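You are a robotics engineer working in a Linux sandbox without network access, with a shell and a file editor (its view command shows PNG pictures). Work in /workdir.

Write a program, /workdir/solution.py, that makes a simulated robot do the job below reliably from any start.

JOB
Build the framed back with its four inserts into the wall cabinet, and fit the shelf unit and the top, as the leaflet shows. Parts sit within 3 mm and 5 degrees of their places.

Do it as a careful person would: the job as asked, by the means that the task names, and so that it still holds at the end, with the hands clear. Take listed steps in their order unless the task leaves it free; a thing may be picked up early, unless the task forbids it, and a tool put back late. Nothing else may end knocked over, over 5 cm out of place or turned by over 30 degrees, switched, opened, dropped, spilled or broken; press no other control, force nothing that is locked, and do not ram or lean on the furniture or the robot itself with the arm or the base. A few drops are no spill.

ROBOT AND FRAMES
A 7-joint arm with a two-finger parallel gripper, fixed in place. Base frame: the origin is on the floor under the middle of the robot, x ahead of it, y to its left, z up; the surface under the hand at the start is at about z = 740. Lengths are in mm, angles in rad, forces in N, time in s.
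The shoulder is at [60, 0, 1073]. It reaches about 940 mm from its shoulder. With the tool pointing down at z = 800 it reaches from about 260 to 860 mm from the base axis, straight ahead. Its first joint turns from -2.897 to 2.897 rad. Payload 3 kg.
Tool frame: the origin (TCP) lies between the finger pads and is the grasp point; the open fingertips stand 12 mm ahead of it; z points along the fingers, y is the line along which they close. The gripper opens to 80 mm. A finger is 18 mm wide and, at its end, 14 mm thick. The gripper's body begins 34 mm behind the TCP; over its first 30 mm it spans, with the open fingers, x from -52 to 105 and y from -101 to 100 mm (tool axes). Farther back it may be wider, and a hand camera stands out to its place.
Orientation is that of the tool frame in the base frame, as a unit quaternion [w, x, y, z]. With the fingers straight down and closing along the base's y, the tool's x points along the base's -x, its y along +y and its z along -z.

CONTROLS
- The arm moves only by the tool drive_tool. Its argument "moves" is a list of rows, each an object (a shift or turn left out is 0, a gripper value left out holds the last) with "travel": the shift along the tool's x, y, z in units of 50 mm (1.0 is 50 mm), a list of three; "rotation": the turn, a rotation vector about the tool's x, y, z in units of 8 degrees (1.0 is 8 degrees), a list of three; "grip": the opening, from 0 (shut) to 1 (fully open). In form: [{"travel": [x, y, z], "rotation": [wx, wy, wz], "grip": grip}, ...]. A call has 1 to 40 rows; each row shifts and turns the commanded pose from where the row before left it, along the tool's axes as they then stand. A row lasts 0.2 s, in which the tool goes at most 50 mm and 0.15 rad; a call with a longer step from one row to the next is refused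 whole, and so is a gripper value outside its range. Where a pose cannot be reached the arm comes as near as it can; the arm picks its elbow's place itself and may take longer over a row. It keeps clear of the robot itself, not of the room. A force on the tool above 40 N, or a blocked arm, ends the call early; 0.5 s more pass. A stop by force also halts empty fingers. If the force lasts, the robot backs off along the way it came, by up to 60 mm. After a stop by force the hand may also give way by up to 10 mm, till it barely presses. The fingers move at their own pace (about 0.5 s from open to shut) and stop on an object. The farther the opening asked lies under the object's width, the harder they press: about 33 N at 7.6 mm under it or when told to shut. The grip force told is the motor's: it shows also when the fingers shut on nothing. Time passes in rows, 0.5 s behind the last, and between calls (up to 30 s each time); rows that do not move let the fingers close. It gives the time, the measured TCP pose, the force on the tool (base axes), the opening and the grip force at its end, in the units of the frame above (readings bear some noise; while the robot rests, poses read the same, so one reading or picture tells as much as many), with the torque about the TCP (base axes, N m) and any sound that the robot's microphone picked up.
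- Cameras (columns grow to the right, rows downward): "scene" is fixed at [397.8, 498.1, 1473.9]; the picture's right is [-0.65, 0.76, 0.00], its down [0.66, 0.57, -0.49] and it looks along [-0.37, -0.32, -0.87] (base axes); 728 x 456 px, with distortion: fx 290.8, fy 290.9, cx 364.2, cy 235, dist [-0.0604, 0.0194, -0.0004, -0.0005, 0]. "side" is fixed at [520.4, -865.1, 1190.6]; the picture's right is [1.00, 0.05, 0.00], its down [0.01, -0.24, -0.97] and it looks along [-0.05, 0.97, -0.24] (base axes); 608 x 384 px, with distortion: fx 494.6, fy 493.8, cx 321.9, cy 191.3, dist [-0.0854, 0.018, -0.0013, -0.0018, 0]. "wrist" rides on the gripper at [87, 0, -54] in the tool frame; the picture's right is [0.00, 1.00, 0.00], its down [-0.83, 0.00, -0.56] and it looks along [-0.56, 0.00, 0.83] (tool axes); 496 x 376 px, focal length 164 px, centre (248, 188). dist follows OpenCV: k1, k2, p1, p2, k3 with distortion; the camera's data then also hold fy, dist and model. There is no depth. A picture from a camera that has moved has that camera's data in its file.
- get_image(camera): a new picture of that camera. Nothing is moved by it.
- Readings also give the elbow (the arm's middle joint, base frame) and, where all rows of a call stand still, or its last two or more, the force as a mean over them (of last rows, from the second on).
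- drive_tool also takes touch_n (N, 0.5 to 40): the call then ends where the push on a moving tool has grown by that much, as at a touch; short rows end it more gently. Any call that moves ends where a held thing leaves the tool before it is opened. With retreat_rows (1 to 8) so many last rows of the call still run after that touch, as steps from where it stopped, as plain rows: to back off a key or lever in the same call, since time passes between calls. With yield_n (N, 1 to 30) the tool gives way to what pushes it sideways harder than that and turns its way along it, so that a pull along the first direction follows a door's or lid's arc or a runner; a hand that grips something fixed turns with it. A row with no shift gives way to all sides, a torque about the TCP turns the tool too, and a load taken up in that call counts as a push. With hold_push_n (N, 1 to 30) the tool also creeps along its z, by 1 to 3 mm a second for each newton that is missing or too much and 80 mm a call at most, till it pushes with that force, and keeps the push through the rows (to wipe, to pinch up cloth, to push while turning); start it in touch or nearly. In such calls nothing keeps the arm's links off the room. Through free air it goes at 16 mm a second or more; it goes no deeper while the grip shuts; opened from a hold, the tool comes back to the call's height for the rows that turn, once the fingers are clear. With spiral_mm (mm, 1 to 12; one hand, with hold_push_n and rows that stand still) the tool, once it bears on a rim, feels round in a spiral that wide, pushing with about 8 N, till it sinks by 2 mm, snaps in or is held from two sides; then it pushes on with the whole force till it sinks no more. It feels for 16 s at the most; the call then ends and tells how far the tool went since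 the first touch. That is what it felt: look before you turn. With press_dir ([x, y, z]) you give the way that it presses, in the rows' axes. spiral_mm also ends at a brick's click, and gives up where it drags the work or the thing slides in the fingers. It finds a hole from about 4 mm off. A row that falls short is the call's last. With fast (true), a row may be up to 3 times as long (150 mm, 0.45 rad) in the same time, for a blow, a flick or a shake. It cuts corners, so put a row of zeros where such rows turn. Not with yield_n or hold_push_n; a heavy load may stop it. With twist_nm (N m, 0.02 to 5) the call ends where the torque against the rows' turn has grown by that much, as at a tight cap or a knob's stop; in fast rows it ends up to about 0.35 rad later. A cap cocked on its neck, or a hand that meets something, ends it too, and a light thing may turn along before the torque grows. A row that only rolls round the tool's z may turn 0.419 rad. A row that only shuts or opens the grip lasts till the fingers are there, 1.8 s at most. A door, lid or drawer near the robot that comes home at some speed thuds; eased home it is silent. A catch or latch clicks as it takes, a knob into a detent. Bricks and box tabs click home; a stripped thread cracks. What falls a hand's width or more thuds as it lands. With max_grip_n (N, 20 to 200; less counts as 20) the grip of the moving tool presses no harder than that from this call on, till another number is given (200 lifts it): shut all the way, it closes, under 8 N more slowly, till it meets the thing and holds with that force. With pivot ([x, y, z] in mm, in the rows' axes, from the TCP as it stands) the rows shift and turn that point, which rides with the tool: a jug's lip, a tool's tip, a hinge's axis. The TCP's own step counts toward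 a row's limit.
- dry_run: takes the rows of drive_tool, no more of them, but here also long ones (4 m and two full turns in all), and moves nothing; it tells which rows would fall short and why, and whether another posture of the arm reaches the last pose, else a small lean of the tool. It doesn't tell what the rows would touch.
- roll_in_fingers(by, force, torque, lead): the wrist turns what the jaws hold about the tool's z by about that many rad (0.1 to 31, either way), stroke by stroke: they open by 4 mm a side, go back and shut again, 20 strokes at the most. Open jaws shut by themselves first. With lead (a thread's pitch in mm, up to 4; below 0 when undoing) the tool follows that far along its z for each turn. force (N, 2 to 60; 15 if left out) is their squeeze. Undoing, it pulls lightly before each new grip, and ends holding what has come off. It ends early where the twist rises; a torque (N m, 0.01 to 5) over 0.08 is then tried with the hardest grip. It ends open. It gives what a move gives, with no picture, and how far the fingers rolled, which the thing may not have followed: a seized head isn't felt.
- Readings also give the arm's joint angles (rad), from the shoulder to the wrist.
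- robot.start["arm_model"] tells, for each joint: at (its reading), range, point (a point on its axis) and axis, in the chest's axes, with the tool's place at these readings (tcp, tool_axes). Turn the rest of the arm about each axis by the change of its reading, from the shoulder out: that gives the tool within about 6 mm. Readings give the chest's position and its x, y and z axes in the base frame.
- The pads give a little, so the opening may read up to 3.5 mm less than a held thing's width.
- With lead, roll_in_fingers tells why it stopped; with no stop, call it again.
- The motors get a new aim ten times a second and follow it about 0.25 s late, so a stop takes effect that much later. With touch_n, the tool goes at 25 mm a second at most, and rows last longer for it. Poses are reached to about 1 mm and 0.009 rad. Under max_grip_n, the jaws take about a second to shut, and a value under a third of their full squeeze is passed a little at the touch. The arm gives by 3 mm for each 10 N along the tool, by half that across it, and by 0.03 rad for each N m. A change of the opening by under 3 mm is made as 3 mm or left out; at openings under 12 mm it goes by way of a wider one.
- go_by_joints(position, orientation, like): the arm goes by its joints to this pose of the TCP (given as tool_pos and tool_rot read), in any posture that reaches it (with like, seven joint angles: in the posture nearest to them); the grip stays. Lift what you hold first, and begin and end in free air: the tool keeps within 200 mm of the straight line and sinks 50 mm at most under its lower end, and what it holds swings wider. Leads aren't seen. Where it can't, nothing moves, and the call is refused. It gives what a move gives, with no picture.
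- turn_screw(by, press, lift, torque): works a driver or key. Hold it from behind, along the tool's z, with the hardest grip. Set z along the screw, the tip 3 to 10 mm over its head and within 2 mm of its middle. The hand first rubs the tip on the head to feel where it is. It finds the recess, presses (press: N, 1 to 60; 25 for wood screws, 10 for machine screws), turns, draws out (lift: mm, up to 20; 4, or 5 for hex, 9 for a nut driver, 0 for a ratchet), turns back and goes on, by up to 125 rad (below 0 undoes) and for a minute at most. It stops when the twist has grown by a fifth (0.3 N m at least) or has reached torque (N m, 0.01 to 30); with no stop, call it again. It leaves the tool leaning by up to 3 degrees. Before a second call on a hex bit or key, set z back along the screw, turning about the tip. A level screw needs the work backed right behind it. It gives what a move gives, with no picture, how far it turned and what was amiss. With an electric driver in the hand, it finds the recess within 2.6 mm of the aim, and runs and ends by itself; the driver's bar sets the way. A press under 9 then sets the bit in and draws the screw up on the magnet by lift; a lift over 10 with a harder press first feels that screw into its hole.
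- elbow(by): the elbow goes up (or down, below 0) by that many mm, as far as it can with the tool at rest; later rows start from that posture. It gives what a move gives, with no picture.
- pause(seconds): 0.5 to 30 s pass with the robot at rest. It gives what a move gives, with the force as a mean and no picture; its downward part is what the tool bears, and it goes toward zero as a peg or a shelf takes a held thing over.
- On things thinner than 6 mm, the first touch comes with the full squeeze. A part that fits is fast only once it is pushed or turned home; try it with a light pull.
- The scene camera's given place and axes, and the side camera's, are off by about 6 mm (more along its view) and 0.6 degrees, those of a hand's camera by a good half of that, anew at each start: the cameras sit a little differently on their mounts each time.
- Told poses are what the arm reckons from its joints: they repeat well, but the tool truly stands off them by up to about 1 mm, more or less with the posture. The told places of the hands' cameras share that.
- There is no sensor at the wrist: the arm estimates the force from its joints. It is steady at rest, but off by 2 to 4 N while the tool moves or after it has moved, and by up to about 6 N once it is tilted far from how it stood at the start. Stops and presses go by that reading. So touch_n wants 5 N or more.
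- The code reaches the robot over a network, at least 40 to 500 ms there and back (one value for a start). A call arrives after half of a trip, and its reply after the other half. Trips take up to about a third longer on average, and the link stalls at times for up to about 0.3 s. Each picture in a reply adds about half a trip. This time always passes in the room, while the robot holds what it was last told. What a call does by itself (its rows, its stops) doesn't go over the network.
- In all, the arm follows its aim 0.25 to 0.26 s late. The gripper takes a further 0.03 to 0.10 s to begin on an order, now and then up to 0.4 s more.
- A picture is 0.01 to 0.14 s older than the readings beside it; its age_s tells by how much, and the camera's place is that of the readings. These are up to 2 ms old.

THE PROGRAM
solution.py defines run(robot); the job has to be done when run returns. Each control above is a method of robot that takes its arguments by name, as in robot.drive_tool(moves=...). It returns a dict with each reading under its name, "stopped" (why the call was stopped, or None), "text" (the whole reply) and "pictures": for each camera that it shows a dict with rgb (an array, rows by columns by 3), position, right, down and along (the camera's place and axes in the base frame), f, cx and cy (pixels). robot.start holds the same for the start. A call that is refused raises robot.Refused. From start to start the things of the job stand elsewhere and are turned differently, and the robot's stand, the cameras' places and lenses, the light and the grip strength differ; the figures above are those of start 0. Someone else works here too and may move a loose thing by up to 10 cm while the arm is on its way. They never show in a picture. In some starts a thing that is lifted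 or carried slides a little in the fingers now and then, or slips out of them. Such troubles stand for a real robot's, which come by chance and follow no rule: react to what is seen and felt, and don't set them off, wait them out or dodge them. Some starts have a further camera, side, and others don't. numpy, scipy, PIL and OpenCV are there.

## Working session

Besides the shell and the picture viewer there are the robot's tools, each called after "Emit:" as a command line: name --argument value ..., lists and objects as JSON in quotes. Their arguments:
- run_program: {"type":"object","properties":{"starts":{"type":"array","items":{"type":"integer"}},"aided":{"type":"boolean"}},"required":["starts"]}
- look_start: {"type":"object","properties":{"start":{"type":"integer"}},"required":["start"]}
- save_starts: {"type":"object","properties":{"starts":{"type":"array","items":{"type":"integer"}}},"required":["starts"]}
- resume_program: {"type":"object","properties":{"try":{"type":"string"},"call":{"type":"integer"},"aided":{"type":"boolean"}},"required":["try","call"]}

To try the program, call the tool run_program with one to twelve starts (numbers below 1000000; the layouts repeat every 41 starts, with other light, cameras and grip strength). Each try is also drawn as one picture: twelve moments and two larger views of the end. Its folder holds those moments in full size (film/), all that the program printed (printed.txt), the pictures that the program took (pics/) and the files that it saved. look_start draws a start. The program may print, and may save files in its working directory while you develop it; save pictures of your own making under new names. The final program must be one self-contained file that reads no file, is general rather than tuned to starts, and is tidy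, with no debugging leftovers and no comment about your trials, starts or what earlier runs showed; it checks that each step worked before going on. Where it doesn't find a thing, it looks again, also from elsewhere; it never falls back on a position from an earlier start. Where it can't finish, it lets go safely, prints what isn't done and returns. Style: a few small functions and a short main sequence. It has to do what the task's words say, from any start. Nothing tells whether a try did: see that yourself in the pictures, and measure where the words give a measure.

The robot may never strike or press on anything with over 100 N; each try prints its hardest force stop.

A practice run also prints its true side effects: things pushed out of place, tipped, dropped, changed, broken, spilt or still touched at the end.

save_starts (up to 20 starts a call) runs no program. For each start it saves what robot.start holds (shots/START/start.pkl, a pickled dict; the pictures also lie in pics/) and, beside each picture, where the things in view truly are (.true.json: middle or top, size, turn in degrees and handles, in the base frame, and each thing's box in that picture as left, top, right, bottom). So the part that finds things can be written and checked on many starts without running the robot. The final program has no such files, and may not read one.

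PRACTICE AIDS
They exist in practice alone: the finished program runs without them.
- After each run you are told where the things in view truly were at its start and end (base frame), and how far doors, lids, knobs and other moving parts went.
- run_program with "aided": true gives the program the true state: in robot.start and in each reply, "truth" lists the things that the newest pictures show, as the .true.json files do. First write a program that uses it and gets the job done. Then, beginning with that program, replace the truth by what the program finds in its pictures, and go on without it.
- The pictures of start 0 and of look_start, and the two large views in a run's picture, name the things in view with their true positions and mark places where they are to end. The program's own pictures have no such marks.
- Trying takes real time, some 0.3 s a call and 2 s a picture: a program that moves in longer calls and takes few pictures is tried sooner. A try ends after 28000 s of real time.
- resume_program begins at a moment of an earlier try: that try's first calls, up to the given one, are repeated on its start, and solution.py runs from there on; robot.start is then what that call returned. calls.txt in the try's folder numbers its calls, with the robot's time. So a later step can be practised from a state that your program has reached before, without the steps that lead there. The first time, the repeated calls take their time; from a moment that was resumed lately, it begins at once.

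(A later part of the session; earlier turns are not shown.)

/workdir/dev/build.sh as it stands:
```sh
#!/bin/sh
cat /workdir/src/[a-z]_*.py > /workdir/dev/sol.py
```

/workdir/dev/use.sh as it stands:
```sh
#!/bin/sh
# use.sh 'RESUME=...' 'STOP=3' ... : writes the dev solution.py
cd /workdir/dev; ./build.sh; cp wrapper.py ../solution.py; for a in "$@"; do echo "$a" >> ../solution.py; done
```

```bash
cd /workdir; cat src/e_planning.py
```

```text
# ---------------------------------------------------------------- planning

# Where the fingers may take a part: the thickness between them, the grip's frame, shifts along it and up from it.
GRIPS = {BOTTOM_RAIL: (12, pose(z=22), (0, 25, 50, 75, 100, 120, 136), (0, 3)),
         MID_RAIL: (12, pose(z=18), (0, 25, 50, 75, 95, 110), (0, 7)),
         TOP_RAIL: (12, pose(z=18), (0, 25, 50, 75, 100, 120, 136), (0, 7)),
         STILE: (12, pose(x=-5, z=143), (0, 7), (0, 6, 13)),
         MUNTIN: (12, pose(z=54), (0,), (0, 6)),
         INSERT: (4, pose(z=46), (0, 15, 30, 45), (0, 12)),
         SHELF: (10, pose(x=-67, z=88, rz=90), (0, 18, 32), (0, 4)),
         TOP: (12, pose(y=-46, z=28), (0, 25, 50, 75, 100), (0, 4))}
Hold = collections.namedtuple("Hold", "cost grasp width lean opening joints seat")


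def ajar(width):
    """The opening at which the fingers just clear a part."""
    return max(width + 5, 13)


def standing_grasps(shape):
    width, frame, shifts, rises = GRIPS[shape]
    for x, z, turn, tilt in itertools.product({*shifts, *np.negative(shifts)}, rises, (0, 180), (0, -12, 12, -24, 24, -36, -48)):
        cost = (x / (25 if shape is TOP else 35)) ** 2 + z / 4 + abs(tilt) / 12
        yield cost, frame @ pose(x, 0, z, rz=turn) @ DOWN @ pose(ry=tilt), width


def lying_grasps(shape, turn):
    """From above, or slanting so that the hand can give the part a quarter turn; the fingertips just clear the ground."""
    body = Shape(shape.hull[0]) if shape is SHELF else shape
    for heading in range(0, 360, 90):
        frame = inv(resting(body, pose(rz=heading) @ turn))
        length, width, height = abs((body.high - body.low) @ frame[:3, :3])
        shifts = {0} | {side * (length / 2 - end) for side in (1, -1) for end in (8, 22, 45, 65) if end < length / 2}
        for x, tilt in itertools.product(shifts if width < 72 else (), (0, 20, 42, -48)):
            fingertip = 12 * np.cos(np.radians(tilt)) + 9 * np.sin(np.radians(abs(tilt)))
            z = max(height - 18, fingertip + height / 5)
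            yield abs(x) / 40 + abs(tilt) / 20 - 5, frame @ pose(x, 0, z) @ DOWN @ pose(ry=tilt), width


@functools.cache
def grasps(shape, way):
    """Costs, tool poses in its frame and widths for taking a part that lies in one of the ways; the best first."""
    found = lying_grasps(shape, LIES[way]) if way else standing_grasps(shape)
    return sorted(((cost, grasp, width) for cost, grasp, width in found
                   if gap(Thing(hand(round(ajar(width))), grasp), Thing(shape, np.eye(4))) > 2), key=lambda f: f[0])


def reach(tool, height, opening, scene, limit=99, start=None):
    """Cost and posture for coming straight down from a height to a pose, or to the start of a short way there.

    There is no posture where the cost is over the limit; lack of room costs 100.
    """
    def tightness(room):
        return max(0, 12 - room) / 3 + max(0, 3 - room) * 3 + 100 * (room <= 0)

    base, near = tightness(hand_room(tool, opening, scene)), [tool] if start is None else [tool, start]
    best, tools = (limit - base, None), near + [raised(near[-1], height * share) for share in (0.5, 1)]
    for extra, joints in enumerate(postures(tool) if best[0] > 0 else ()):
        way = [joints]
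        while len(way) < len(tools) and way[-1] is not None:
            way.append(solve(tools[len(way)], way[-1]))
        if way[-1] is not None:
            margin = np.minimum(way - JOINT_LOW, JOINT_HIGH - way).min()
            room = min(arm_room(q, scene) for q in way[:len(near)])
            best = min(best, (extra + tightness(room - 3) + max(0, 0.2 - margin) * 20, way[-1]), key=lambda b: b[0])
        if best[0] <= extra + 1:
            break
    return (np.inf, None) if best[1] is None else (base + best[0], best[1])


def descent(tool, height, arm, scene, start=None):
    """The best posture for coming down to a pose, however tight it is."""
    if (joints := reach(tool, height, arm.opening, scene, np.inf, start)[1]) is None:
        raise Trouble("the place is out of reach")
    return joints


def take(part, grasp, width, scene, limit):
    """The best way to close on a part with a grasp, or None; on the bench, the hand may be offset or lean sideways."""
    loose, best = not part.carrier and not lie(part.pose), None
    for y, roll in ((0, 0), (1.5, 0), (-1.5, 0), (0, 9), (0, -9), (0, 18), (0, -18))[:7 if loose else 1]:
        lean, opening, extra = pose(y=y, rx=roll), ajar(width) + abs(roll) / 2.2, abs(y) + abs(roll) / 1.5
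        if extra < limit:
            cost, joints = reach(part.pose @ grasp @ lean, 90, opening, scene, limit - extra)
            if joints is not None:
                best, limit = Hold(cost + extra, grasp, width, lean, opening, joints, None), cost + extra
    return best


def on_bench(part, scene):
    """Whether at least the middle half of a part is over the bench."""
    points = apply(inv(first(FURNITURE, scene).pose) @ part.pose, (part.shape.points + part.shape.middle) / 2)
    return ((BENCH_TOP.low - 20 < points) & (points < BENCH_TOP.high + 10))[:, :2].all()


def spots(part, turn, scene):
    """Free places on the bench for a part that is turned so, the nearest first."""
    heading = (part.pose @ inv(LIES[lie(part.pose)]))[:, 0]
    here = pose(*part.middle[:2], BENCH, rz=np.degrees(np.arctan2(heading[1], heading[0])))
    room = 12 if lie(part.pose) else min(8, *(gap(part, thing) - 1 for thing in scene))
    steps = (0, 35, -35, 70, -70, 110, -110, 160, -160, 220, -220, 300, -300)
    for x, y, yaw in sorted(itertools.product(steps, steps, (0, 25, -25, 60, -60, 90)), key=lambda m: norm(np.multiply(m, (1, 1, 2)))):
        spot = Thing(part.shape, here @ pose(x, y, rz=yaw) @ resting(part.shape, turn))
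        if on_bench(spot, scene) and all(gap(spot, thing, 13) > room for thing in scene):
            yield spot


def vacant(seats, scene):
    return [seat for seat in seats if all(norm(t.middle - seat.middle) > 35 for t in riders(seat.carrier, scene))]


def stands(part, scene):
    """Seats in a rack or on the bench in which a quarter turn stands a fallen part upright, or at least on end."""
    shape, way = part.shape, lie(part.pose)
    on_end = way == 1 or (way > 3 and shape not in POSTS)
    turns = LIES[2:4] if on_end else LIES[:1 + (shape in REVERSIBLE)]
    if shape in FLAT or (shape is MID_RAIL and on_end):
        rack = first(POST_RACK if shape in POSTS else INSERT_RACK, scene)
        sockets = [Thing(kind, place, rack) for kind, place in CONTENTS[rack.shape] if kind in (shape, INSERT)]
        return [Thing(shape, raised(socket.place, 6 * (shape is MID_RAIL)) @ resting(shape, turn), rack)
                for socket in vacant(sockets, scene) for turn in turns]
    return [spot for turn in turns for spot in itertools.islice(spots(part, turn, scene), 0, 40, 5)]


def choose_hold(part, seats, scene, limit):
    """The hold that best suits both where a part is and one of its seats, or None; a fallen part's seats are its stands."""
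    best, turns = None, (0, 180)[:1 + (part.shape in SYMMETRIC)]
    drop = 3 * (part.shape is STILE and limit > 15)         # at a pinch, a stile falls the last bit by itself
    seats = [Thing(seat.shape, seat.place @ pose(rz=turn), seat.carrier)
             for seat in (stands(part, scene) if lie(part.pose) else seats) for turn in turns]
    for cost, grasp, width in grasps(part.shape, lie(part.pose)):
        goals = [(seat, goal) for seat in seats if (goal := raised(seat.pose @ grasp, drop))[2, 2] < -0.6]
        hold = cost < limit and goals and take(part, grasp, width, scene, limit - cost)
        for seat, goal in goals if hold else ():
            blind = seat.carrier and ((seat.place @ grasp)[0, 0] * seat.place[0, 3] > 20 or goal[2, 0] > 0.6)
            total = cost + hold.cost + 8 * bool(blind) + 6 * bool(hold.lean[1, 2])
            height = 225 - seat.place[2, 3] if seat.carrier is scene[0] else 70
            if total < limit and (total := total + reach(goal, height, ajar(width), scene, limit - total)[0]) < limit:
                best, limit = hold._replace(cost=total, seat=seat), total
    return best


def free_way(tools, joints, opening, scene):
    """Whether arm and hand have room as the tool goes on from a posture through some poses."""
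    for tool in tools:
        joints = solve(tool, joints)
        if joints is None or arm_room(joints, scene) < 5 or hand_room(tool, opening, scene) < 1:
            return False
    return True


def passable(part, hold, spot, height, scene):
    """Whether a held part can go to a spot and be let go there: straight at a height over the bench, or else by the joints."""
    start, goal = part.pose @ hold.grasp @ hold.lean, spot.pose @ hold.grasp
    if height is None:
        return reach(goal, 90, hold.opening, scene, 15)[1] is not None
    room = min(5, *(gap(part, thing) - 1 for thing in scene))
    tools = between(raised(start, height), raised(goal, height), 15, 6) + [goal, raised(goal, 80)]
    return free_way(tools, hold.joints, hold.opening, scene) and all(
        gap(Thing(part.shape, tool @ inv(hold.grasp)), thing, 6) >= room for tool in tools for thing in scene)


def choose_shift(part, seats, scene, later):
    """How to shift a part, or one beside it, such that it can be taken to its seat in a later scene; or None."""
    later = without(part, later)
    for thing in [part] + [t for t in later if t.shape in GRIPS and not t.carrier and gap(part, t) < 25]:
        way, others = lie(thing.pose), without(thing, scene)
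        holds = holds_on(thing, others)
        for spot in spots(thing, LIES[way], others) if holds else ():
            moved, rest = (spot, later) if thing is part else (part, without(thing, later) + [spot])
            for height, hold in itertools.product((0.5, 50, 130, None), holds[:12]) if choose_hold(moved, seats, rest, 12) else ():
                balanced = thing.shape is not TOP or abs(hold.grasp[0, 3]) < 60
                if (height == 0.5 or balanced) and passable(thing, hold, spot, height, others):
                    return thing, hold, spot, height
    return None


def holds_on(part, scene):
    """All the ways to close on a part where it is, the best first."""
    holds = [hold._replace(cost=hold.cost + cost / 4) for cost, grasp, width in grasps(part.shape, lie(part.pose))
             if (hold := take(part, grasp, width, scene, 28))]
    return sorted(holds, key=lambda hold: hold.cost)


def freedom(part, scene):
    """How well the hand can get at a part."""
    hardship = min([hold.cost for hold in holds_on(part, scene)], default=50)
    return 200 + min(gap(part, thing, 40) for thing in scene) - max(700, norm((part.middle - SHOULDER)[:2])) / 8 - hardship


def choose_stroke(part, scene):
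    """A posture from which the shut fingers can press on a part, where, and the stroke that takes it farthest into the open."""
    points, best = apply(part.pose, part.shape.points), (0, None)
    rooms = [min(gap(part, thing), 2) - 2.5 for thing in scene]
    length = part.pose[:3, np.argmax(part.shape.high - part.shape.low)] * part.shape.radius
    direction = np.degrees(np.arctan2(length[1], length[0]))
    for angle, far in itertools.product(range(0, 360, 15), (75, 35)):
        stroke = pose(rz=direction + angle)[:3, 0] * far
        way = [Thing(part.shape, pose(*stroke * share) @ part.pose) for share in (0.1, 0.25, 0.5, 0.75, 1)]
        if not on_bench(way[-1], scene) or any(gap(moved, thing, 2) < room for moved in way for thing, room in zip(scene, rooms)):
            continue
        gain = freedom(way[-1], scene)
        for share, heading in itertools.product((0, 0.35, -0.35, 0.7, -0.7, 0.92, -0.92), range(0, 360, 45)):
            point = part.middle + share * length
            top = points[norm((points - point)[:, :2], axis=1) < 38, 2].max()
            start, merit = pose(*point[:2], top + 12, rz=direction + heading) @ DOWN, gain - 20 * abs(share)
            if merit > best[0] and (joints := reach(start, 60, 0, scene, 12)[1]) is not None:
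                if free_way(between(start, pose(*stroke - (0, 0, 5)) @ start, 15, 6), joints, 0, scene):
                    best = merit, (joints, start, stroke)
    return best[1]


def choose_part(shape, seats, scene):
    """The loose part of a shape to go next and its hold, if it has a good one: a fallen one, or else the farthest."""
    parts = [t for t in scene if t.shape is shape and t.carrier is not scene[0]]
    parts.sort(key=lambda t: (not lie(t.pose), -norm(t.middle - SHOULDER)))
    for limit, part in itertools.product((15, 28) if shape in FLAT else (15,), parts):
        if hold := choose_hold(part, seats, without(part, scene), limit):
            return part, hold
    return parts[0], None


def overhead(joints, height):
    """The posture with the tool turned about the same way, but at a height and well within reach."""
    tool = link_poses(joints)[-1]
    radius = np.clip(norm((tool[:3, 3] - SHOULDER)[:2]), 380, 540)
    tool[:3, 3] = viewpoint(bearing(tool[:3, 3]), radius, height)[:3, 3]
    return next((q for turn in (0, 25, -25, 50, -50) if (q := solve(tool @ pose(rz=turn), joints)) is not None), joints)


def room_along(arm, postures, scene):
    """How near arm, hand and load come to anything while they swing through some postures."""
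    steps = [q for a, b in zip(postures, postures[1:]) for q in np.linspace(a, b, int(abs(b - a).max() / 0.06) + 1)]
    return min(min(arm_room(q, scene), hand_room(link_poses(q)[-1], arm.opening, scene, arm.load)) for q in steps)


def in_the_open(arm, joints, height, scene):
    """The posture raised straight up till it has room all round and is at least so high, as far as the arm reaches."""
    while link_poses(joints)[-1][2, 3] < BENCH + height or room_along(arm, [joints] * 2, scene) < 30:
        if (higher := solve(raised(link_poses(joints)[-1], 20), joints)) is None:
            break
        joints = higher
    return joints


def travel(arm, goal, scene):
    """Go to a posture: straight up out of a narrow place, by the joints through free air, and straight down."""
    room, route = 5, None
    for low, high in ((0, 460), (300, 460), (480, 560)):
        start, end = (in_the_open(arm, joints, low, scene) for joints in (arm.joints, goal))
        for stops in ([], [end], [start], [start, end]):
            way = [start, *(overhead(stop, high) for stop in stops), end]
            if room < 26 and (here := room_along(arm, way, scene)) > room:
                room, route = here, way
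    print("   travel", round(room), route and len(route), route and [round((link_poses(a)[-1] - link_poses(b)[-1])[2, 3]) for a, b in ((route[0], arm.joints), (route[-1], goal))])
    if not route or (route[0] is not arm.joints and arm.slide(link_poses(route[0])[-1], step=20)):
        raise Unreachable("the arm finds no free way")
    for joints in route[1:]:
        arm.swing(joints)
    if route[-1] is not goal and arm.slide(link_poses(goal)[-1], step=20, touch_n=15):
        raise Unreachable("the hand meets something on its way down")
```

```bash
cd /workdir; cat src/d_survey.py; cat src/a_geometry.py
```

```text
# ---------------------------------------------------------------- survey

def viewpoint(azimuth, radius, height, heading=0, pitch=0, roll=0):
    """Tool pose in polar coordinates about the shoulder; with heading 0 the camera looks outward."""
    return (pose(*SHOULDER[:2], BENCH + height, rz=np.clip(azimuth, -95, 95)) @ pose(x=radius, rz=heading)
            @ pose(ry=pitch) @ pose(rx=roll) @ DOWN)


def look_from(arm, tools):
    views = []
    for tool in tools:
        for joints in itertools.islice(postures(tool), 1):
            with contextlib.suppress(Unreachable):
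                arm.swing(joints)
                views.append(arm.look())
    return views


def calibrate(arm, carcass, views):
    """Find how the camera sits on the hand, such that all views agree on the carcass; returns whether enough show it."""
    for sigma in ((5, 5, 4, 0.4, 0.4, 0.6), (1.5, 1.5, 1.5, 0.2, 0.2, 0.2), (0.5, 0.5, 0.5, 0.1, 0.1, 0.1)):
        seen = []
        for view in views:
            twin = Thing(CARCASS, carcass.pose)
            if fit(twin, [view], [], sigma) > 0.45:
                edges = Edges(view, twin, [], twin.pose)
                seen.append((view.tool, inv(view.camera) @ twin.pose, edges.jacobian, *edges.errors()[:2]))
        if len(seen) < 4:
            return False

        def disagreement(x):
            mount, place = MOUNT @ pose(*x[:6]), carcass.pose @ pose(*x[6:])
            misses = [np.sqrt(weight) * (jacobian @ offset(tool @ mount @ relative, place) - error)
                      for tool, relative, jacobian, error, weight in seen]
            return np.r_[*misses, x[:6] / (4, 4, 4, 0.4, 0.4, 0.4), (place[2, 3] - BENCH) / 2]

        x = least_squares(disagreement, np.zeros(12), loss="soft_l1", f_scale=0.4).x
        arm.mount[:], carcass.pose = MOUNT @ pose(*x[:6]), carcass.pose @ pose(*x[6:])
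    return True


def grooves(thing, views, scene):
    """Above 0 if the narrow faces of a rail or stile are darker along their middles just where its model has grooves."""
    shape, total = thing.shape, 0
    length, across = (2, 0) if shape is STILE else (0, 2)
    for rim, inward in ((shape.low, 1), (shape.high, -1)):
        grid = np.zeros((3, 41, 3)) + shape.middle
        grid[..., length] += np.linspace(-0.7, 0.7, 41) * (shape.high - shape.middle)[length]
        grid[..., 1], grid[..., across] = [[-4.3], [0], [4.3]], rim[across] - 0.05 * inward
        sign = 1 if distance(grid[1, 20], shape.boxes) > 1 else -1
        grid = apply(thing.pose, grid)
        for view in views:
            level, weight = view.brightness(grid)
            weight = weight.min(0) * view.unhidden(grid[0], [thing] + scene) * view.unhidden(grid[2], [thing] + scene)
            total += sign * weight ** 4 @ (level[0] / 2 + level[2] / 2 - level[1] - 0.045)
    return total


def whole(insert, views, scene):
    """Whether a view shows the middle of an insert's face, and no dark line runs along it."""
    x, z = np.meshgrid(np.linspace(-25, 25, 11), np.linspace(19, 50, 32))
    grid, depths = apply(insert.pose, np.dstack([x, 0 * x, z])), [(0, 1)]
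    for view in views:
        level, weight = view.brightness(grid)
        if view.unhidden(grid.reshape(-1, 3) + (0, 0, 5), scene).all():
            depths.append((weight.min(), np.median(np.median(level, 0) - level.min(0))))
    print("    crack", np.round(max(depths), 2))
    return max(depths)[1] < 0.15


def apart(thing, scene, slack):
    """Whether a thing keeps out of the bench and all other things, but for some slack."""
    return apply(thing.pose, thing.shape.points)[:, 2].min() > BENCH - 2 * slack and all(
        gap(thing, other, 0) > -slack and distance(apply(inv(other.pose), thing.middle), other.shape.hull) > -2.5
        and norm(thing.middle - other.middle) > 15 for other in scene)


def twins(shape, place):
    """The poses in which a shape has nearly the same outline as in this one."""
    middle, overturned = pose(*shape.middle), place @ resting(shape, LIES[1])
    if shape in (BOTTOM_RAIL, TOP_RAIL) and lie(place):
        return place, overturned
    place = overturned if shape in REVERSIBLE and lie(place) == 1 else place
    return (place, place @ middle @ pose(rz=180) @ inv(middle))[:1 if shape in (*SYMMETRIC, LEAFLET) else 2]


def locate(thing, guesses, views, others, least=0.8):
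    """Place a thing among others at the best of some guesses, each a likeness and a pose; returns whether any is good."""
    best = (least, None)
    for likeness, guess in sorted(guesses, key=lambda guess: -guess[0]):
        level = abs(guess[2, :3]).max() > 0.99999
        for twin in (Thing(thing.shape, place) for place in twins(thing.shape, guess)):
            if likeness + 0.9 > best[0] and apart(twin, others, 8):
                score = [fit(twin, views, others, sigma) for sigma in ((RESTING,) if level else TUMBLED)][-1]
                merit = likeness + score * apart(twin, others, 3.5) - 0.04 * (not level)
                grooved = thing.shape in (*RAILS, STILE) and not (thing.shape is MID_RAIL and lie(twin.pose) > 1)
                if (grooved and grooves(twin, views, others) <= 0
                        or thing.shape is INSERT and lie(guess) > 3 and not whole(twin, views, others)):
                    merit -= 0.5
                print("   ", thing.name, lie(guess), round(likeness, 2), round(merit, 2), twin.middle.round(), twin.pose[2, :3])
                best = max(best, (merit, twin.pose), key=lambda b: b[0])
    thing.place = best[1]
    return best[1] is not None


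def filled(rack, contents):
    """A rack with its contents, as one shape."""
    return Shape([*rack.hull, *(apply(place, box.T).T.round(2) for shape, place in contents for box in shape.hull)])


CONTENTS = {INSERT_RACK: [(INSERT, pose(0, y, 3)) for y in (-75, -25, 25, 75)],
            POST_RACK: [(MUNTIN, pose(0, -81, 5)), (MUNTIN, pose(0, -27, 5)),
                        (STILE, pose(0, 27, 5, rz=180)), (STILE, pose(0, 81, 5))]}


def find_rails(views, centre, scene):
    """The three rails, or none. They look much alike, so their places are chosen together."""
    options = [], [], []
    for shape, found in zip(RAILS, options):
        for likeness, guess in candidates(shape, pose(z=BENCH), views, centre, 560):
            rail = Thing(shape, guess)
            if apart(rail, scene, 8) and (merit := likeness + fit(rail, views, scene)) > 0.95 and apart(rail, scene, 3.5):
                found.append((merit + np.clip(grooves(rail, views, scene), -2, 2) / 7, rail))
    trios = sorted(itertools.product(*options), key=lambda trio: -sum(merit for merit, _ in trio))
    trios = ([rail for _, rail in trio] for trio in trios)
    return next((rails for rails in trios if all(apart(rail, without(rail, rails), 3.5) for rail in rails)), [])


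def find_things(views, scene):
    """Add the things that the views show and the scene lacks."""
    centre = apply(pose(*scene[0].middle, rz=bearing(scene[0].middle)), (150, 0, 0))
    for shape in (LEAFLET, TOP, SHELF, *CONTENTS, *RAILS[:1], SCRAP):
        if shape in RAILS and not first(shape, scene):
            scene += find_rails(views, centre, scene)
        elif not first(shape, scene):
            contents = CONTENTS.get(shape, ())
            thing = Thing(filled(shape, contents) if contents else shape)
            rest = pose(z=BENCH + 3, rx=-30) if shape is LEAFLET else pose(z=BENCH)
            if locate(thing, candidates(thing.shape, rest, views, centre, 560), views, scene, 1.1 if shape is SCRAP else 0.8):
                thing.shape = shape
                scene += [thing] + [Thing(part, place, thing) for part, place in contents]


def circle(arm, thing):
    """Views of a thing from all sides."""
    azimuth, radius = bearing(thing.middle), norm((thing.middle - SHOULDER)[:2])
    return look_from(arm, [viewpoint(azimuth, radius, 320, heading) for heading in (-90, 0, 90, 180)]
                     + [viewpoint(azimuth + a, min(radius + 200, 640), 400, 180, 20, 0.7 * a) for a in (22, -22)])


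def find_carcass(arm, scene):
    """Find the carcass and calibrate the camera on it, which then tells its front from its back; returns the views taken."""
    azimuth, carcass, views = bearing(arm.pose[:3, 3]), Thing(CARCASS), []
    arm.slide(raised(arm.aim, max(0, BENCH + 390 - arm.pose[2, 3])))
    for turns, least in (((-36, 0, 36), 0.68), ((-70, -18, 18, 70), 0.5)):
        views += look_from(arm, [viewpoint(azimuth + a, 420, 390, -a / 2) for a in turns])
        guesses = candidates(CARCASS, pose(z=BENCH), views, viewpoint(azimuth, 480, 0)[:2, 3], 550)
        if locate(carcass, guesses, views, scene, least):
            views += circle(arm, carcass)
            if calibrate(arm, carcass, views) and locate(carcass, [(0.3, carcass.pose)], views, scene):
                calibrate(arm, carcass, views)
                scene.append(carcass)
                return views
            arm.mount[:] = MOUNT
    raise Trouble("the carcass is not found")


def survey(arm, scene):
    """Fill the scene with all things on the bench; the carcass leads the list."""
    views = find_carcass(arm, scene)
    for turns in ((), (-30, 30), (15, -15)):
        azimuths = bearing(scene[0].middle) + np.array(turns)
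        views += look_from(arm, [viewpoint(a, 600, 390, heading) for a in azimuths for heading in (-80, 0, 80)])
        find_things(views, scene)
        missing = [NAMES[shape] for shape in (LEAFLET, TOP, SHELF, *CONTENTS, *RAILS) if not first(shape, scene)]
        if not missing:
            scene.append(Thing(FURNITURE, first(POST_RACK, scene).pose))
            return
    raise Trouble("not found: " + ", ".join(missing))


"""Assemble the wall cabinet: framed back with four inserts, shelf unit and top.

Every part is found and measured in the wrist camera's pictures by fitting the edges of a box model.
Lengths are in mm, angles in degrees (joints in rad).
"""
import collections
import contextlib
import functools
import itertools

import cv2
import numpy as np
from numpy.linalg import inv, norm
from scipy.optimize import least_squares
from scipy.spatial import cKDTree
from scipy.spatial.transform import Rotation

BENCH = 740.0


class Trouble(Exception):
    """A step did not work."""


class Unreachable(Trouble):
    """The robot refuses a posture."""


class Dropped(Trouble):
    """The load has left the fingers."""


# ---------------------------------------------------------------- geometry

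def pose(x=0, y=0, z=0, rx=0, ry=0, rz=0):
    """Transform from a shift and a rotation vector."""
    T = np.eye(4)
    T[:3, :3] = cv2.Rodrigues(np.radians([float(rx), ry, rz]))[0]
    T[:3, 3] = x, y, z
    return T


def offset(A, B):
    """Shift and rotation vector that lead from A to B, in A's axes."""
    T = inv(A) @ B
    return np.r_[T[:3, 3], Rotation.from_matrix(T[:3, :3]).as_rotvec(degrees=True)]


def raised(place, height):
    return pose(z=height) @ place


def apply(T, points):
    return np.asarray(points) @ T[:3, :3].T + T[:3, 3]


LIES = pose(), pose(rx=180), pose(ry=90), pose(ry=-90), pose(rx=90), pose(rx=-90)     # upright, overturned, on end, flat


def lie(place):
    """The number of the way to lie that a pose is nearest to; 0 is upright."""
    return int(np.argmax([turn[2, :3] @ place[2, :3] for turn in LIES]))


def resting(shape, turn):
    """The pose of a shape that is turned so and rests on the level z = 0, with its middle over the origin."""
    return pose(*-apply(turn, shape.middle)[:2], -apply(turn, shape.points)[:, 2].min()) @ turn


def distance(points, boxes):
    """Distance of each point from the nearest box, negative inside."""
    out = np.maximum(boxes[:, :, 0] - points[..., None, :], points[..., None, :] - boxes[:, :, 1])
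    return (norm(np.maximum(out, 0), axis=-1) + np.minimum(out.max(-1), 0)).min(-1)


def carve(box, hole):
    """The boxes that remain of a box when a hole is cut out."""
    if (np.minimum(box[:, 1], hole[:, 1]) <= np.maximum(box[:, 0], hole[:, 0])).any():
        return [box]
    pieces, rest = [], box.copy()
    for axis, end in itertools.product((2, 1, 0), (0, 1)):
        if rest[axis, 0] < hole[axis, end] < rest[axis, 1]:
            pieces.append(rest.copy())
            pieces[-1][axis, 1 - end] = rest[axis, end] = hole[axis, end]
    return pieces


class Shape:
    """Boxes (x0, x1, y0, y1, z0, z1) less holes, with sample points on the outer edges; round pins have none."""

    def __init__(self, add, cut=(), pins=(), step=2.0):
        self.hull = self.boxes = np.sort(np.reshape(add, (-1, 3, 2)).astype(float))
        for hole in np.sort(np.reshape(cut, (-1, 3, 2))):
            self.boxes = np.array([piece for box in self.boxes for piece in carve(box, hole)])
        self.low, self.high = self.hull[:, :, 0].min(0), self.hull[:, :, 1].max(0)
        self.middle, self.radius = (self.low + self.high) / 2, norm(self.high - self.low) / 2
        found = []
        for axis in range(3):
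            ticks = [np.unique(self.boxes[:, k]) for k in range(3)]
            ticks[axis] = np.concatenate([np.linspace(a, b, 2 * int(np.ceil((b - a) / step)) + 1)[1::2]
                                          for a, b in zip(ticks[axis], ticks[axis][1:])])
            order = np.roll(range(3), 2 - axis)
            lines = np.stack(np.meshgrid(*ticks, indexing="ij"), -1).transpose(*order, 3).reshape(-1, len(ticks[axis]), 3)
            quadrants = np.insert([[1, 1], [1, -1], [-1, 1], [-1, -1]], axis, 0, axis=1)
            for line in lines:
                solid = distance(line[:, None] + 0.01 * quadrants, self.boxes) < 0
                on = solid.sum(1) == 1
                found.append(np.c_[line, -(solid @ quadrants), [[axis, len(found)]] * len(line)][on])
        found = np.concatenate(found)
        self.points, self.outward = found[:, :3], found[:, 3:6]
        self.axis, self.edge = found[:, 6:].astype(int).T
        self.boxes = np.r_[self.boxes, np.sort(np.reshape(pins, (-1, 3, 2)))]


def mirrored(*boxes):
    return [b for x0, x1, *rest in boxes for b in ((x0, x1, *rest), (-x1, -x0, *rest))]


CARCASS = Shape([(-160, 160, -60, 60, 0, 14)] + mirrored((140, 154, -52.6, 54, 14, 205)),
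                [(-146.6, 146.6, -52.6, -39.4, 7, 205), (-5.8, 5.8, -34.7, 47, 10, 14), (128.2, 140, -34.7, 47, 10, 14)],
                mirrored((144, 150, -21, -15, 205, 213), (144, 150, 29, 35, 205, 213)))
BOTTOM_RAIL = Shape([(-146, 146, -6, 6, 0, 30)], [(-140.6, 140.6, -2.6, 2.6, 24, 30), (-7.5, 7.5, -2.6, 2.6, 19, 24)])
TOP_RAIL = Shape([(-146, 146, -6, 6, 0, 30)], [(-140.6, 140.6, -2.6, 2.6, 0, 6)])
MID_RAIL = Shape([(-117.5, 117.5, -6, 6, 0, 28), (-123.5, 123.5, -2, 2, 6, 22)],
                 [(-117.5, 117.5, -2.6, 2.6, 0, 6), (-117.5, 117.5, -2.6, 2.6, 22, 28), (-7.5, 7.5, -2.6, 2.6, 17, 22)])
STILE = Shape([(-14, 14, -6, 6, 11, 155), (-6, 8, -2, 2, 0, 166)], [(-14, -7, -2.6, 2.6, 11, 155)])
MUNTIN = Shape([(-13, 13, -6, 6, 11, 69), (-7, 7, -2, 2, 0, 80)], mirrored((7, 13, -2.6, 2.6, 11, 69)))
INSERT = Shape([(-57.5, 57.5, -2, 2, 0, 69)])
SHELF = Shape([(-72, -62, -40, 40, 0, 96), (62, 72, -40, 40, 0, 72), (-62, 62, -40, 40, 66, 72), (-62, 62, -40, 40, 33, 39)])
TOP = Shape([(-160, 160, -60, 60, 0, 12), (-110, 110, -52, -40, 12, 38)])
POST_RACK = Shape([(-22, 22, -97, 97, 0, 16)],
                  [(x - 7.6, x + 7.6, y - 2.6, y + 2.6, 5, 16) for x, y in ((0, -81), (0, -27), (-1, 27), (1, 81))])
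INSERT_RACK = Shape([(-66.7, 66.7, -86.2, 86.2, 0, 15)], [(-58.1, 58.1, y - 2.6, y + 2.6, 3, 15) for y in (-75, -25, 25, 75)])
SCRAP = Shape([(-57.5, 57.5, -34.5, 34.5, 0, 4)])
LEAFLET = Shape([(-211, 211, 0, 3, 0, 300)], step=15)
# As seen from the post rack, which is screwed to the bench: the scrap tray with the chest of drawers, and the bench's dark top.
FURNITURE = Shape([(720, 826, -88, 70, 0, 24), (-570, -88, -900, -194, 0, 144)], step=15)
BENCH_TOP = Shape([(-245, 815, -122, 530, -1, 0)], step=50)
NAMES = {CARCASS: "carcass", BOTTOM_RAIL: "bottom rail", TOP_RAIL: "top rail", MID_RAIL: "middle rail", STILE: "stile",
         MUNTIN: "muntin", INSERT: "insert", SHELF: "shelf unit", TOP: "top", POST_RACK: "post rack",
         INSERT_RACK: "insert rack", SCRAP: "split insert", LEAFLET: "leaflet", FURNITURE: "furniture"}
RAILS = BOTTOM_RAIL, MID_RAIL, TOP_RAIL
POSTS = STILE, MUNTIN
FLAT = *POSTS, INSERT
CHERRY = INSERT, SCRAP                                      # of red wood
SYMMETRIC = *RAILS, MUNTIN, INSERT, INSERT_RACK, SCRAP      # the same when turned round
REVERSIBLE = *FLAT, MID_RAIL                                # the same when overturned


@functools.cache
def fingers(opening):
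    """The two fingers, in the tool frame."""
    return Shape([(-w, w, side * opening / 2, side * (opening / 2 + t), z0, z1) for side in (1, -1)
                  for w, t, z0, z1 in ((9, 15, -6, 12), (10.5, 21, -20, -6), (10.5, 27, -34, -20))], step=50)


@functools.cache
def hand(opening):
    """The fingers with the gripper's body and its camera."""
    body = [(-22, 22, -102, 102, -50, -34), (-32, 32, -102, 102, -100, -50), (-53, -25, -25, 25, -98, -45),
            (70, 112, -16, 16, -82, -42), (30, 80, -6, 6, -105, -60)]
    return Shape([*fingers(opening).hull.reshape(-1, 6), *body], step=6)


class Thing:
    """A shape with a place in the room or, if it has a carrier (a rack, the carcass, the arm), on that."""

    def __init__(self, shape, place=None, carrier=None):
        self.shape, self.place, self.carrier = shape, place, carrier

    @property
    def pose(self):
        return self.carrier.pose @ self.place if self.carrier else self.place

    @pose.setter
    def pose(self, value):
        self.place = inv(self.carrier.pose) @ value if self.carrier else value

    @property
    def middle(self):
        return apply(self.pose, self.shape.middle)

    @property
    def name(self):
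        return NAMES.get(self.shape)


def without(part, scene):
    return [thing for thing in scene if thing is not part]


def first(shape, scene):
    return next((thing for thing in scene if thing.shape is shape), None)


def riders(carrier, scene):
    return [thing for thing in scene if thing.carrier is carrier]
```

```bash
cd /workdir; ls dev | tr '\n' ' '; cat dev/t93.py; cat dev/wrapper.py; du -sh runs; df -h /workdir | tail -1
```

```text
__pycache__ brief.sh build.sh dims.py dv.py e1.py e2.py e3.py ed.py ex.py fall.py final.sh fit.py geo.py hand.py held.py kin.py leaf.py m1.pkl m1.py m2.py mlib.py plan2.py rec.py rp.py sheet.py show.sh show_sph.py sol.py t1.py t10.py t100.py t101.py t102.py t103.py t104.py t11.py t12.py t13.py t14.py t15.py t16.py t17.py t18.py t19.py t2.py t20.py t21.py t22.py t23.py t24.py t25.py t26.py t27.py t28.py t29.py t3.py t30.py t31.py t32.py t33.py t33b.py t34.py t35.py t4.py t40.py t41.py t42.py t43.py t44.py t45.py t46.py t47.py t48.py t49.py t5.py t50.py t51.py t52.py t53.py t54.py t55.py t56.py t57.py t58.py t59.py t6.py t60.py t61.py t62.py t63.py t63b.py t64.py t65.py t66.py t67.py t68.py t69.py t7.py t70.py t71.py t72.py t73.py t74.py t75.py t76.py t77.py t78.py t79.py t8.py t80.py t81.py t82.py t83.py t84.py t85.py t86.py t87.py t9.py t90.py t91.py t92.py t93.py t94.py t95.py t96.py t97.py t98.py t99.py top.py use.sh views.pkl wrapper.py """overlay of the load's model at each observe of a step: RUN STEP 'range' cols x0 x1"""
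from rp import *
def capture(run,step,n1=10**6):
    L=open(f'/workdir/runs/{run}/log.txt').read().split('\n'); i=next(i for i,l in enumerate(L) if l.startswith(f'STEP {step} '))
    n0=int(L[i-1].split()[-1]); r=Fake(run,n0,n1); arm=Arm(r); scene=rec.restore(arm,f'/workdir/runs/{run}/state{n0}.pkl')[0]
    out=[]; o0,i0=sol.observe,sol.install
    def obs(arm,seat,scene,*e,**k):
        before=arm.load.place; v=o0(arm,seat,scene,*e,**k)
        out.append(dict(n=r.n,view=v,load=Thing(arm.load.shape,arm.load.pose),place=arm.load.place,before=before,scene=[Thing(t.shape,t.pose) for t in scene],seat=Thing(seat.shape,seat.pose),earlier=e,k=k)); return v
    def inst(*a): i0(*a); raise End
    sol.observe,sol.install=obs,inst
    with contextlib.redirect_stdout(io.StringIO()):
        try: build(arm,FRAME+FILLING,scene)
        except (End,Trouble): pass
    sol.observe,sol.install=o0,i0
    return out
if __name__=='__main__':
    run,step,which=sys.argv[1],int(sys.argv[2]),eval(sys.argv[3]); C=capture(run,step); ims=[];lab=[]
    for k in which:
        c=C[k]; box=(222,60,274,310); z=5
        a=draw(c['view'],[],z=z,box=box); b=draw(c['view'],[c['load']]+[t for t in c['scene'] if t.shape in (*POSTS,) ],c['scene']+[c['load']],z=z,box=box)
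        ims+= [a,b] if len(sys.argv)>4 else [b]; lab+=[c['n']]*(1+(len(sys.argv)>4))
    sheet(ims,lab,len(ims))
import sys; sys.path.insert(0,'/workdir/dev')
import rec, sol, numpy as np, os
RESUME=None      # state file
STOP=99          # number of parts after which to end
DROPS=lambda start: {}   # step -> 'low' or 'swing': practice drops
GYM=None         # start -> [(part name, kind)]: drop and recover parts without building
class Stop(Exception): pass
def main(robot):
    install,survey,fetch,state=sol.install,sol.survey,sol.fetch,[]
    start=int(os.getcwd().split('start')[-1]); drops=DROPS(start); dice=np.random.default_rng(start)
    def logged(arm,shape,seats,scene):
        n=len(sol.riders(scene[0],scene))
        rec.save(robot,arm,scene)
        if n>=(STOP(start) if callable(STOP) else STOP): raise Stop
        print('STEP',n,sol.NAMES[shape]); install(arm,shape,seats,scene)
    def begin(arm,scene):
        state[:]=arm,scene
        if RESUME: scene[:]=rec.restore(arm,RESUME)[0]; arm.aim=arm.pose
        else: survey(arm,scene)
    def clumsy(arm,shape,seats,scene):
        seat=fetch(arm,shape,seats,scene); kind=drops.pop(len(sol.riders(scene[0],scene)),None)
        if GYM:
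            if not only: only.append(arm.load)
            elif sol.in_cabinet(seat): sol.put_back(arm,scene); raise Stop
        if kind:
            print('! practice drop',kind)
            if kind=='low': arm.slide(sol.pose(*arm.aim[:3,0]*dice.uniform(-14,14))@sol.raised(arm.aim,dice.uniform(-30,0))@sol.pose(rx=dice.uniform(-2,2)),step=10)
            elif kind=='lay':
                S=[s for s in sol.itertools.islice(sol.spots(arm.home,np.eye(4),scene),400) if min(sol.gap(s,t,60) for t in scene)>45]; dice.shuffle(S)
                for s in S:
                    tool=sol.raised(s.pose,10)@sol.pose(rx=dice.choice([-14,14]))@sol.inv(arm.load.place); q=sol.reach(tool,100,45,scene,6)[1]
                    if q is not None: sol.travel(arm,q,scene); arm.slide(tool,step=20); break
                load,arm.load=arm.load,None; arm.grip(45); arm.slide(sol.raised(arm.aim,80)); arm.grip(0); arm.load=load; raise sol.Dropped()
            else:
                way=(seat.middle-arm.load.middle)*dice.uniform(0.1,0.45); arm.slide(sol.raised(arm.aim,130),step=30)
                arm.slide(sol.pose(way[0],way[1])@sol.raised(arm.aim,0)@sol.pose(rx=dice.uniform(-6,6)),step=30)
            load,arm.load=arm.load,None; arm.grip(40); arm.grip(0); arm.load=load; raise sol.Dropped()
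        return seat
    only=[]; choose=sol.choose_part; build=sol.build
    def chosen(shape,seats,scene):
        if not only: return choose(shape,seats,scene)
        p=only[0]; return p,sol.choose_hold(p,seats,sol.without(p,scene),15)
    def gym(arm,steps,scene):
        for n,(name,kind) in enumerate(GYM(start)):
            shape,places=next(s for s in sol.FRAME+sol.FILLING if sol.NAMES[s[0]].startswith(name)); only.clear(); drops[0]=kind
            rec.save(robot,arm,scene); print('STEP',n,name)
            try: install(arm,shape,sol.open_seats(shape,places,scene),scene)
            except Stop: print('! OK',name)
            except sol.Trouble as t:
                print('! FAIL',name,t); rec.save(robot,arm,scene)
                if arm.load: sol.release(arm,sol.Thing(arm.load.shape,arm.load.pose),scene)
        raise Stop
    if GYM: sol.choose_part,sol.build=chosen,gym
    sol.install,sol.survey,sol.fetch=logged,begin,clumsy
    try: sol.run(robot); rec.save(robot,*state); print('! end')
    except Stop: print('! stopped')
    finally: sol.install,sol.survey,sol.fetch,sol.choose_part,sol.build=install,survey,fetch,choose,build
def run(robot): rec.wrap(main,robot)
9.0G	runs
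/dev/vda        252G   11G   71G  14% /
```

```bash
cd /workdir; dev/use.sh; tail -3 solution.py; rm -rf bak/src_run037; cp -r src bak/src_run037; cp dev/sol.py bak/sol_run037.py
```

```text
    except Stop: print('! stopped')
    finally: sol.install,sol.survey,sol.fetch,sol.choose_part,sol.build=install,survey,fetch,choose,build
def run(robot): rec.wrap(main,robot)
```

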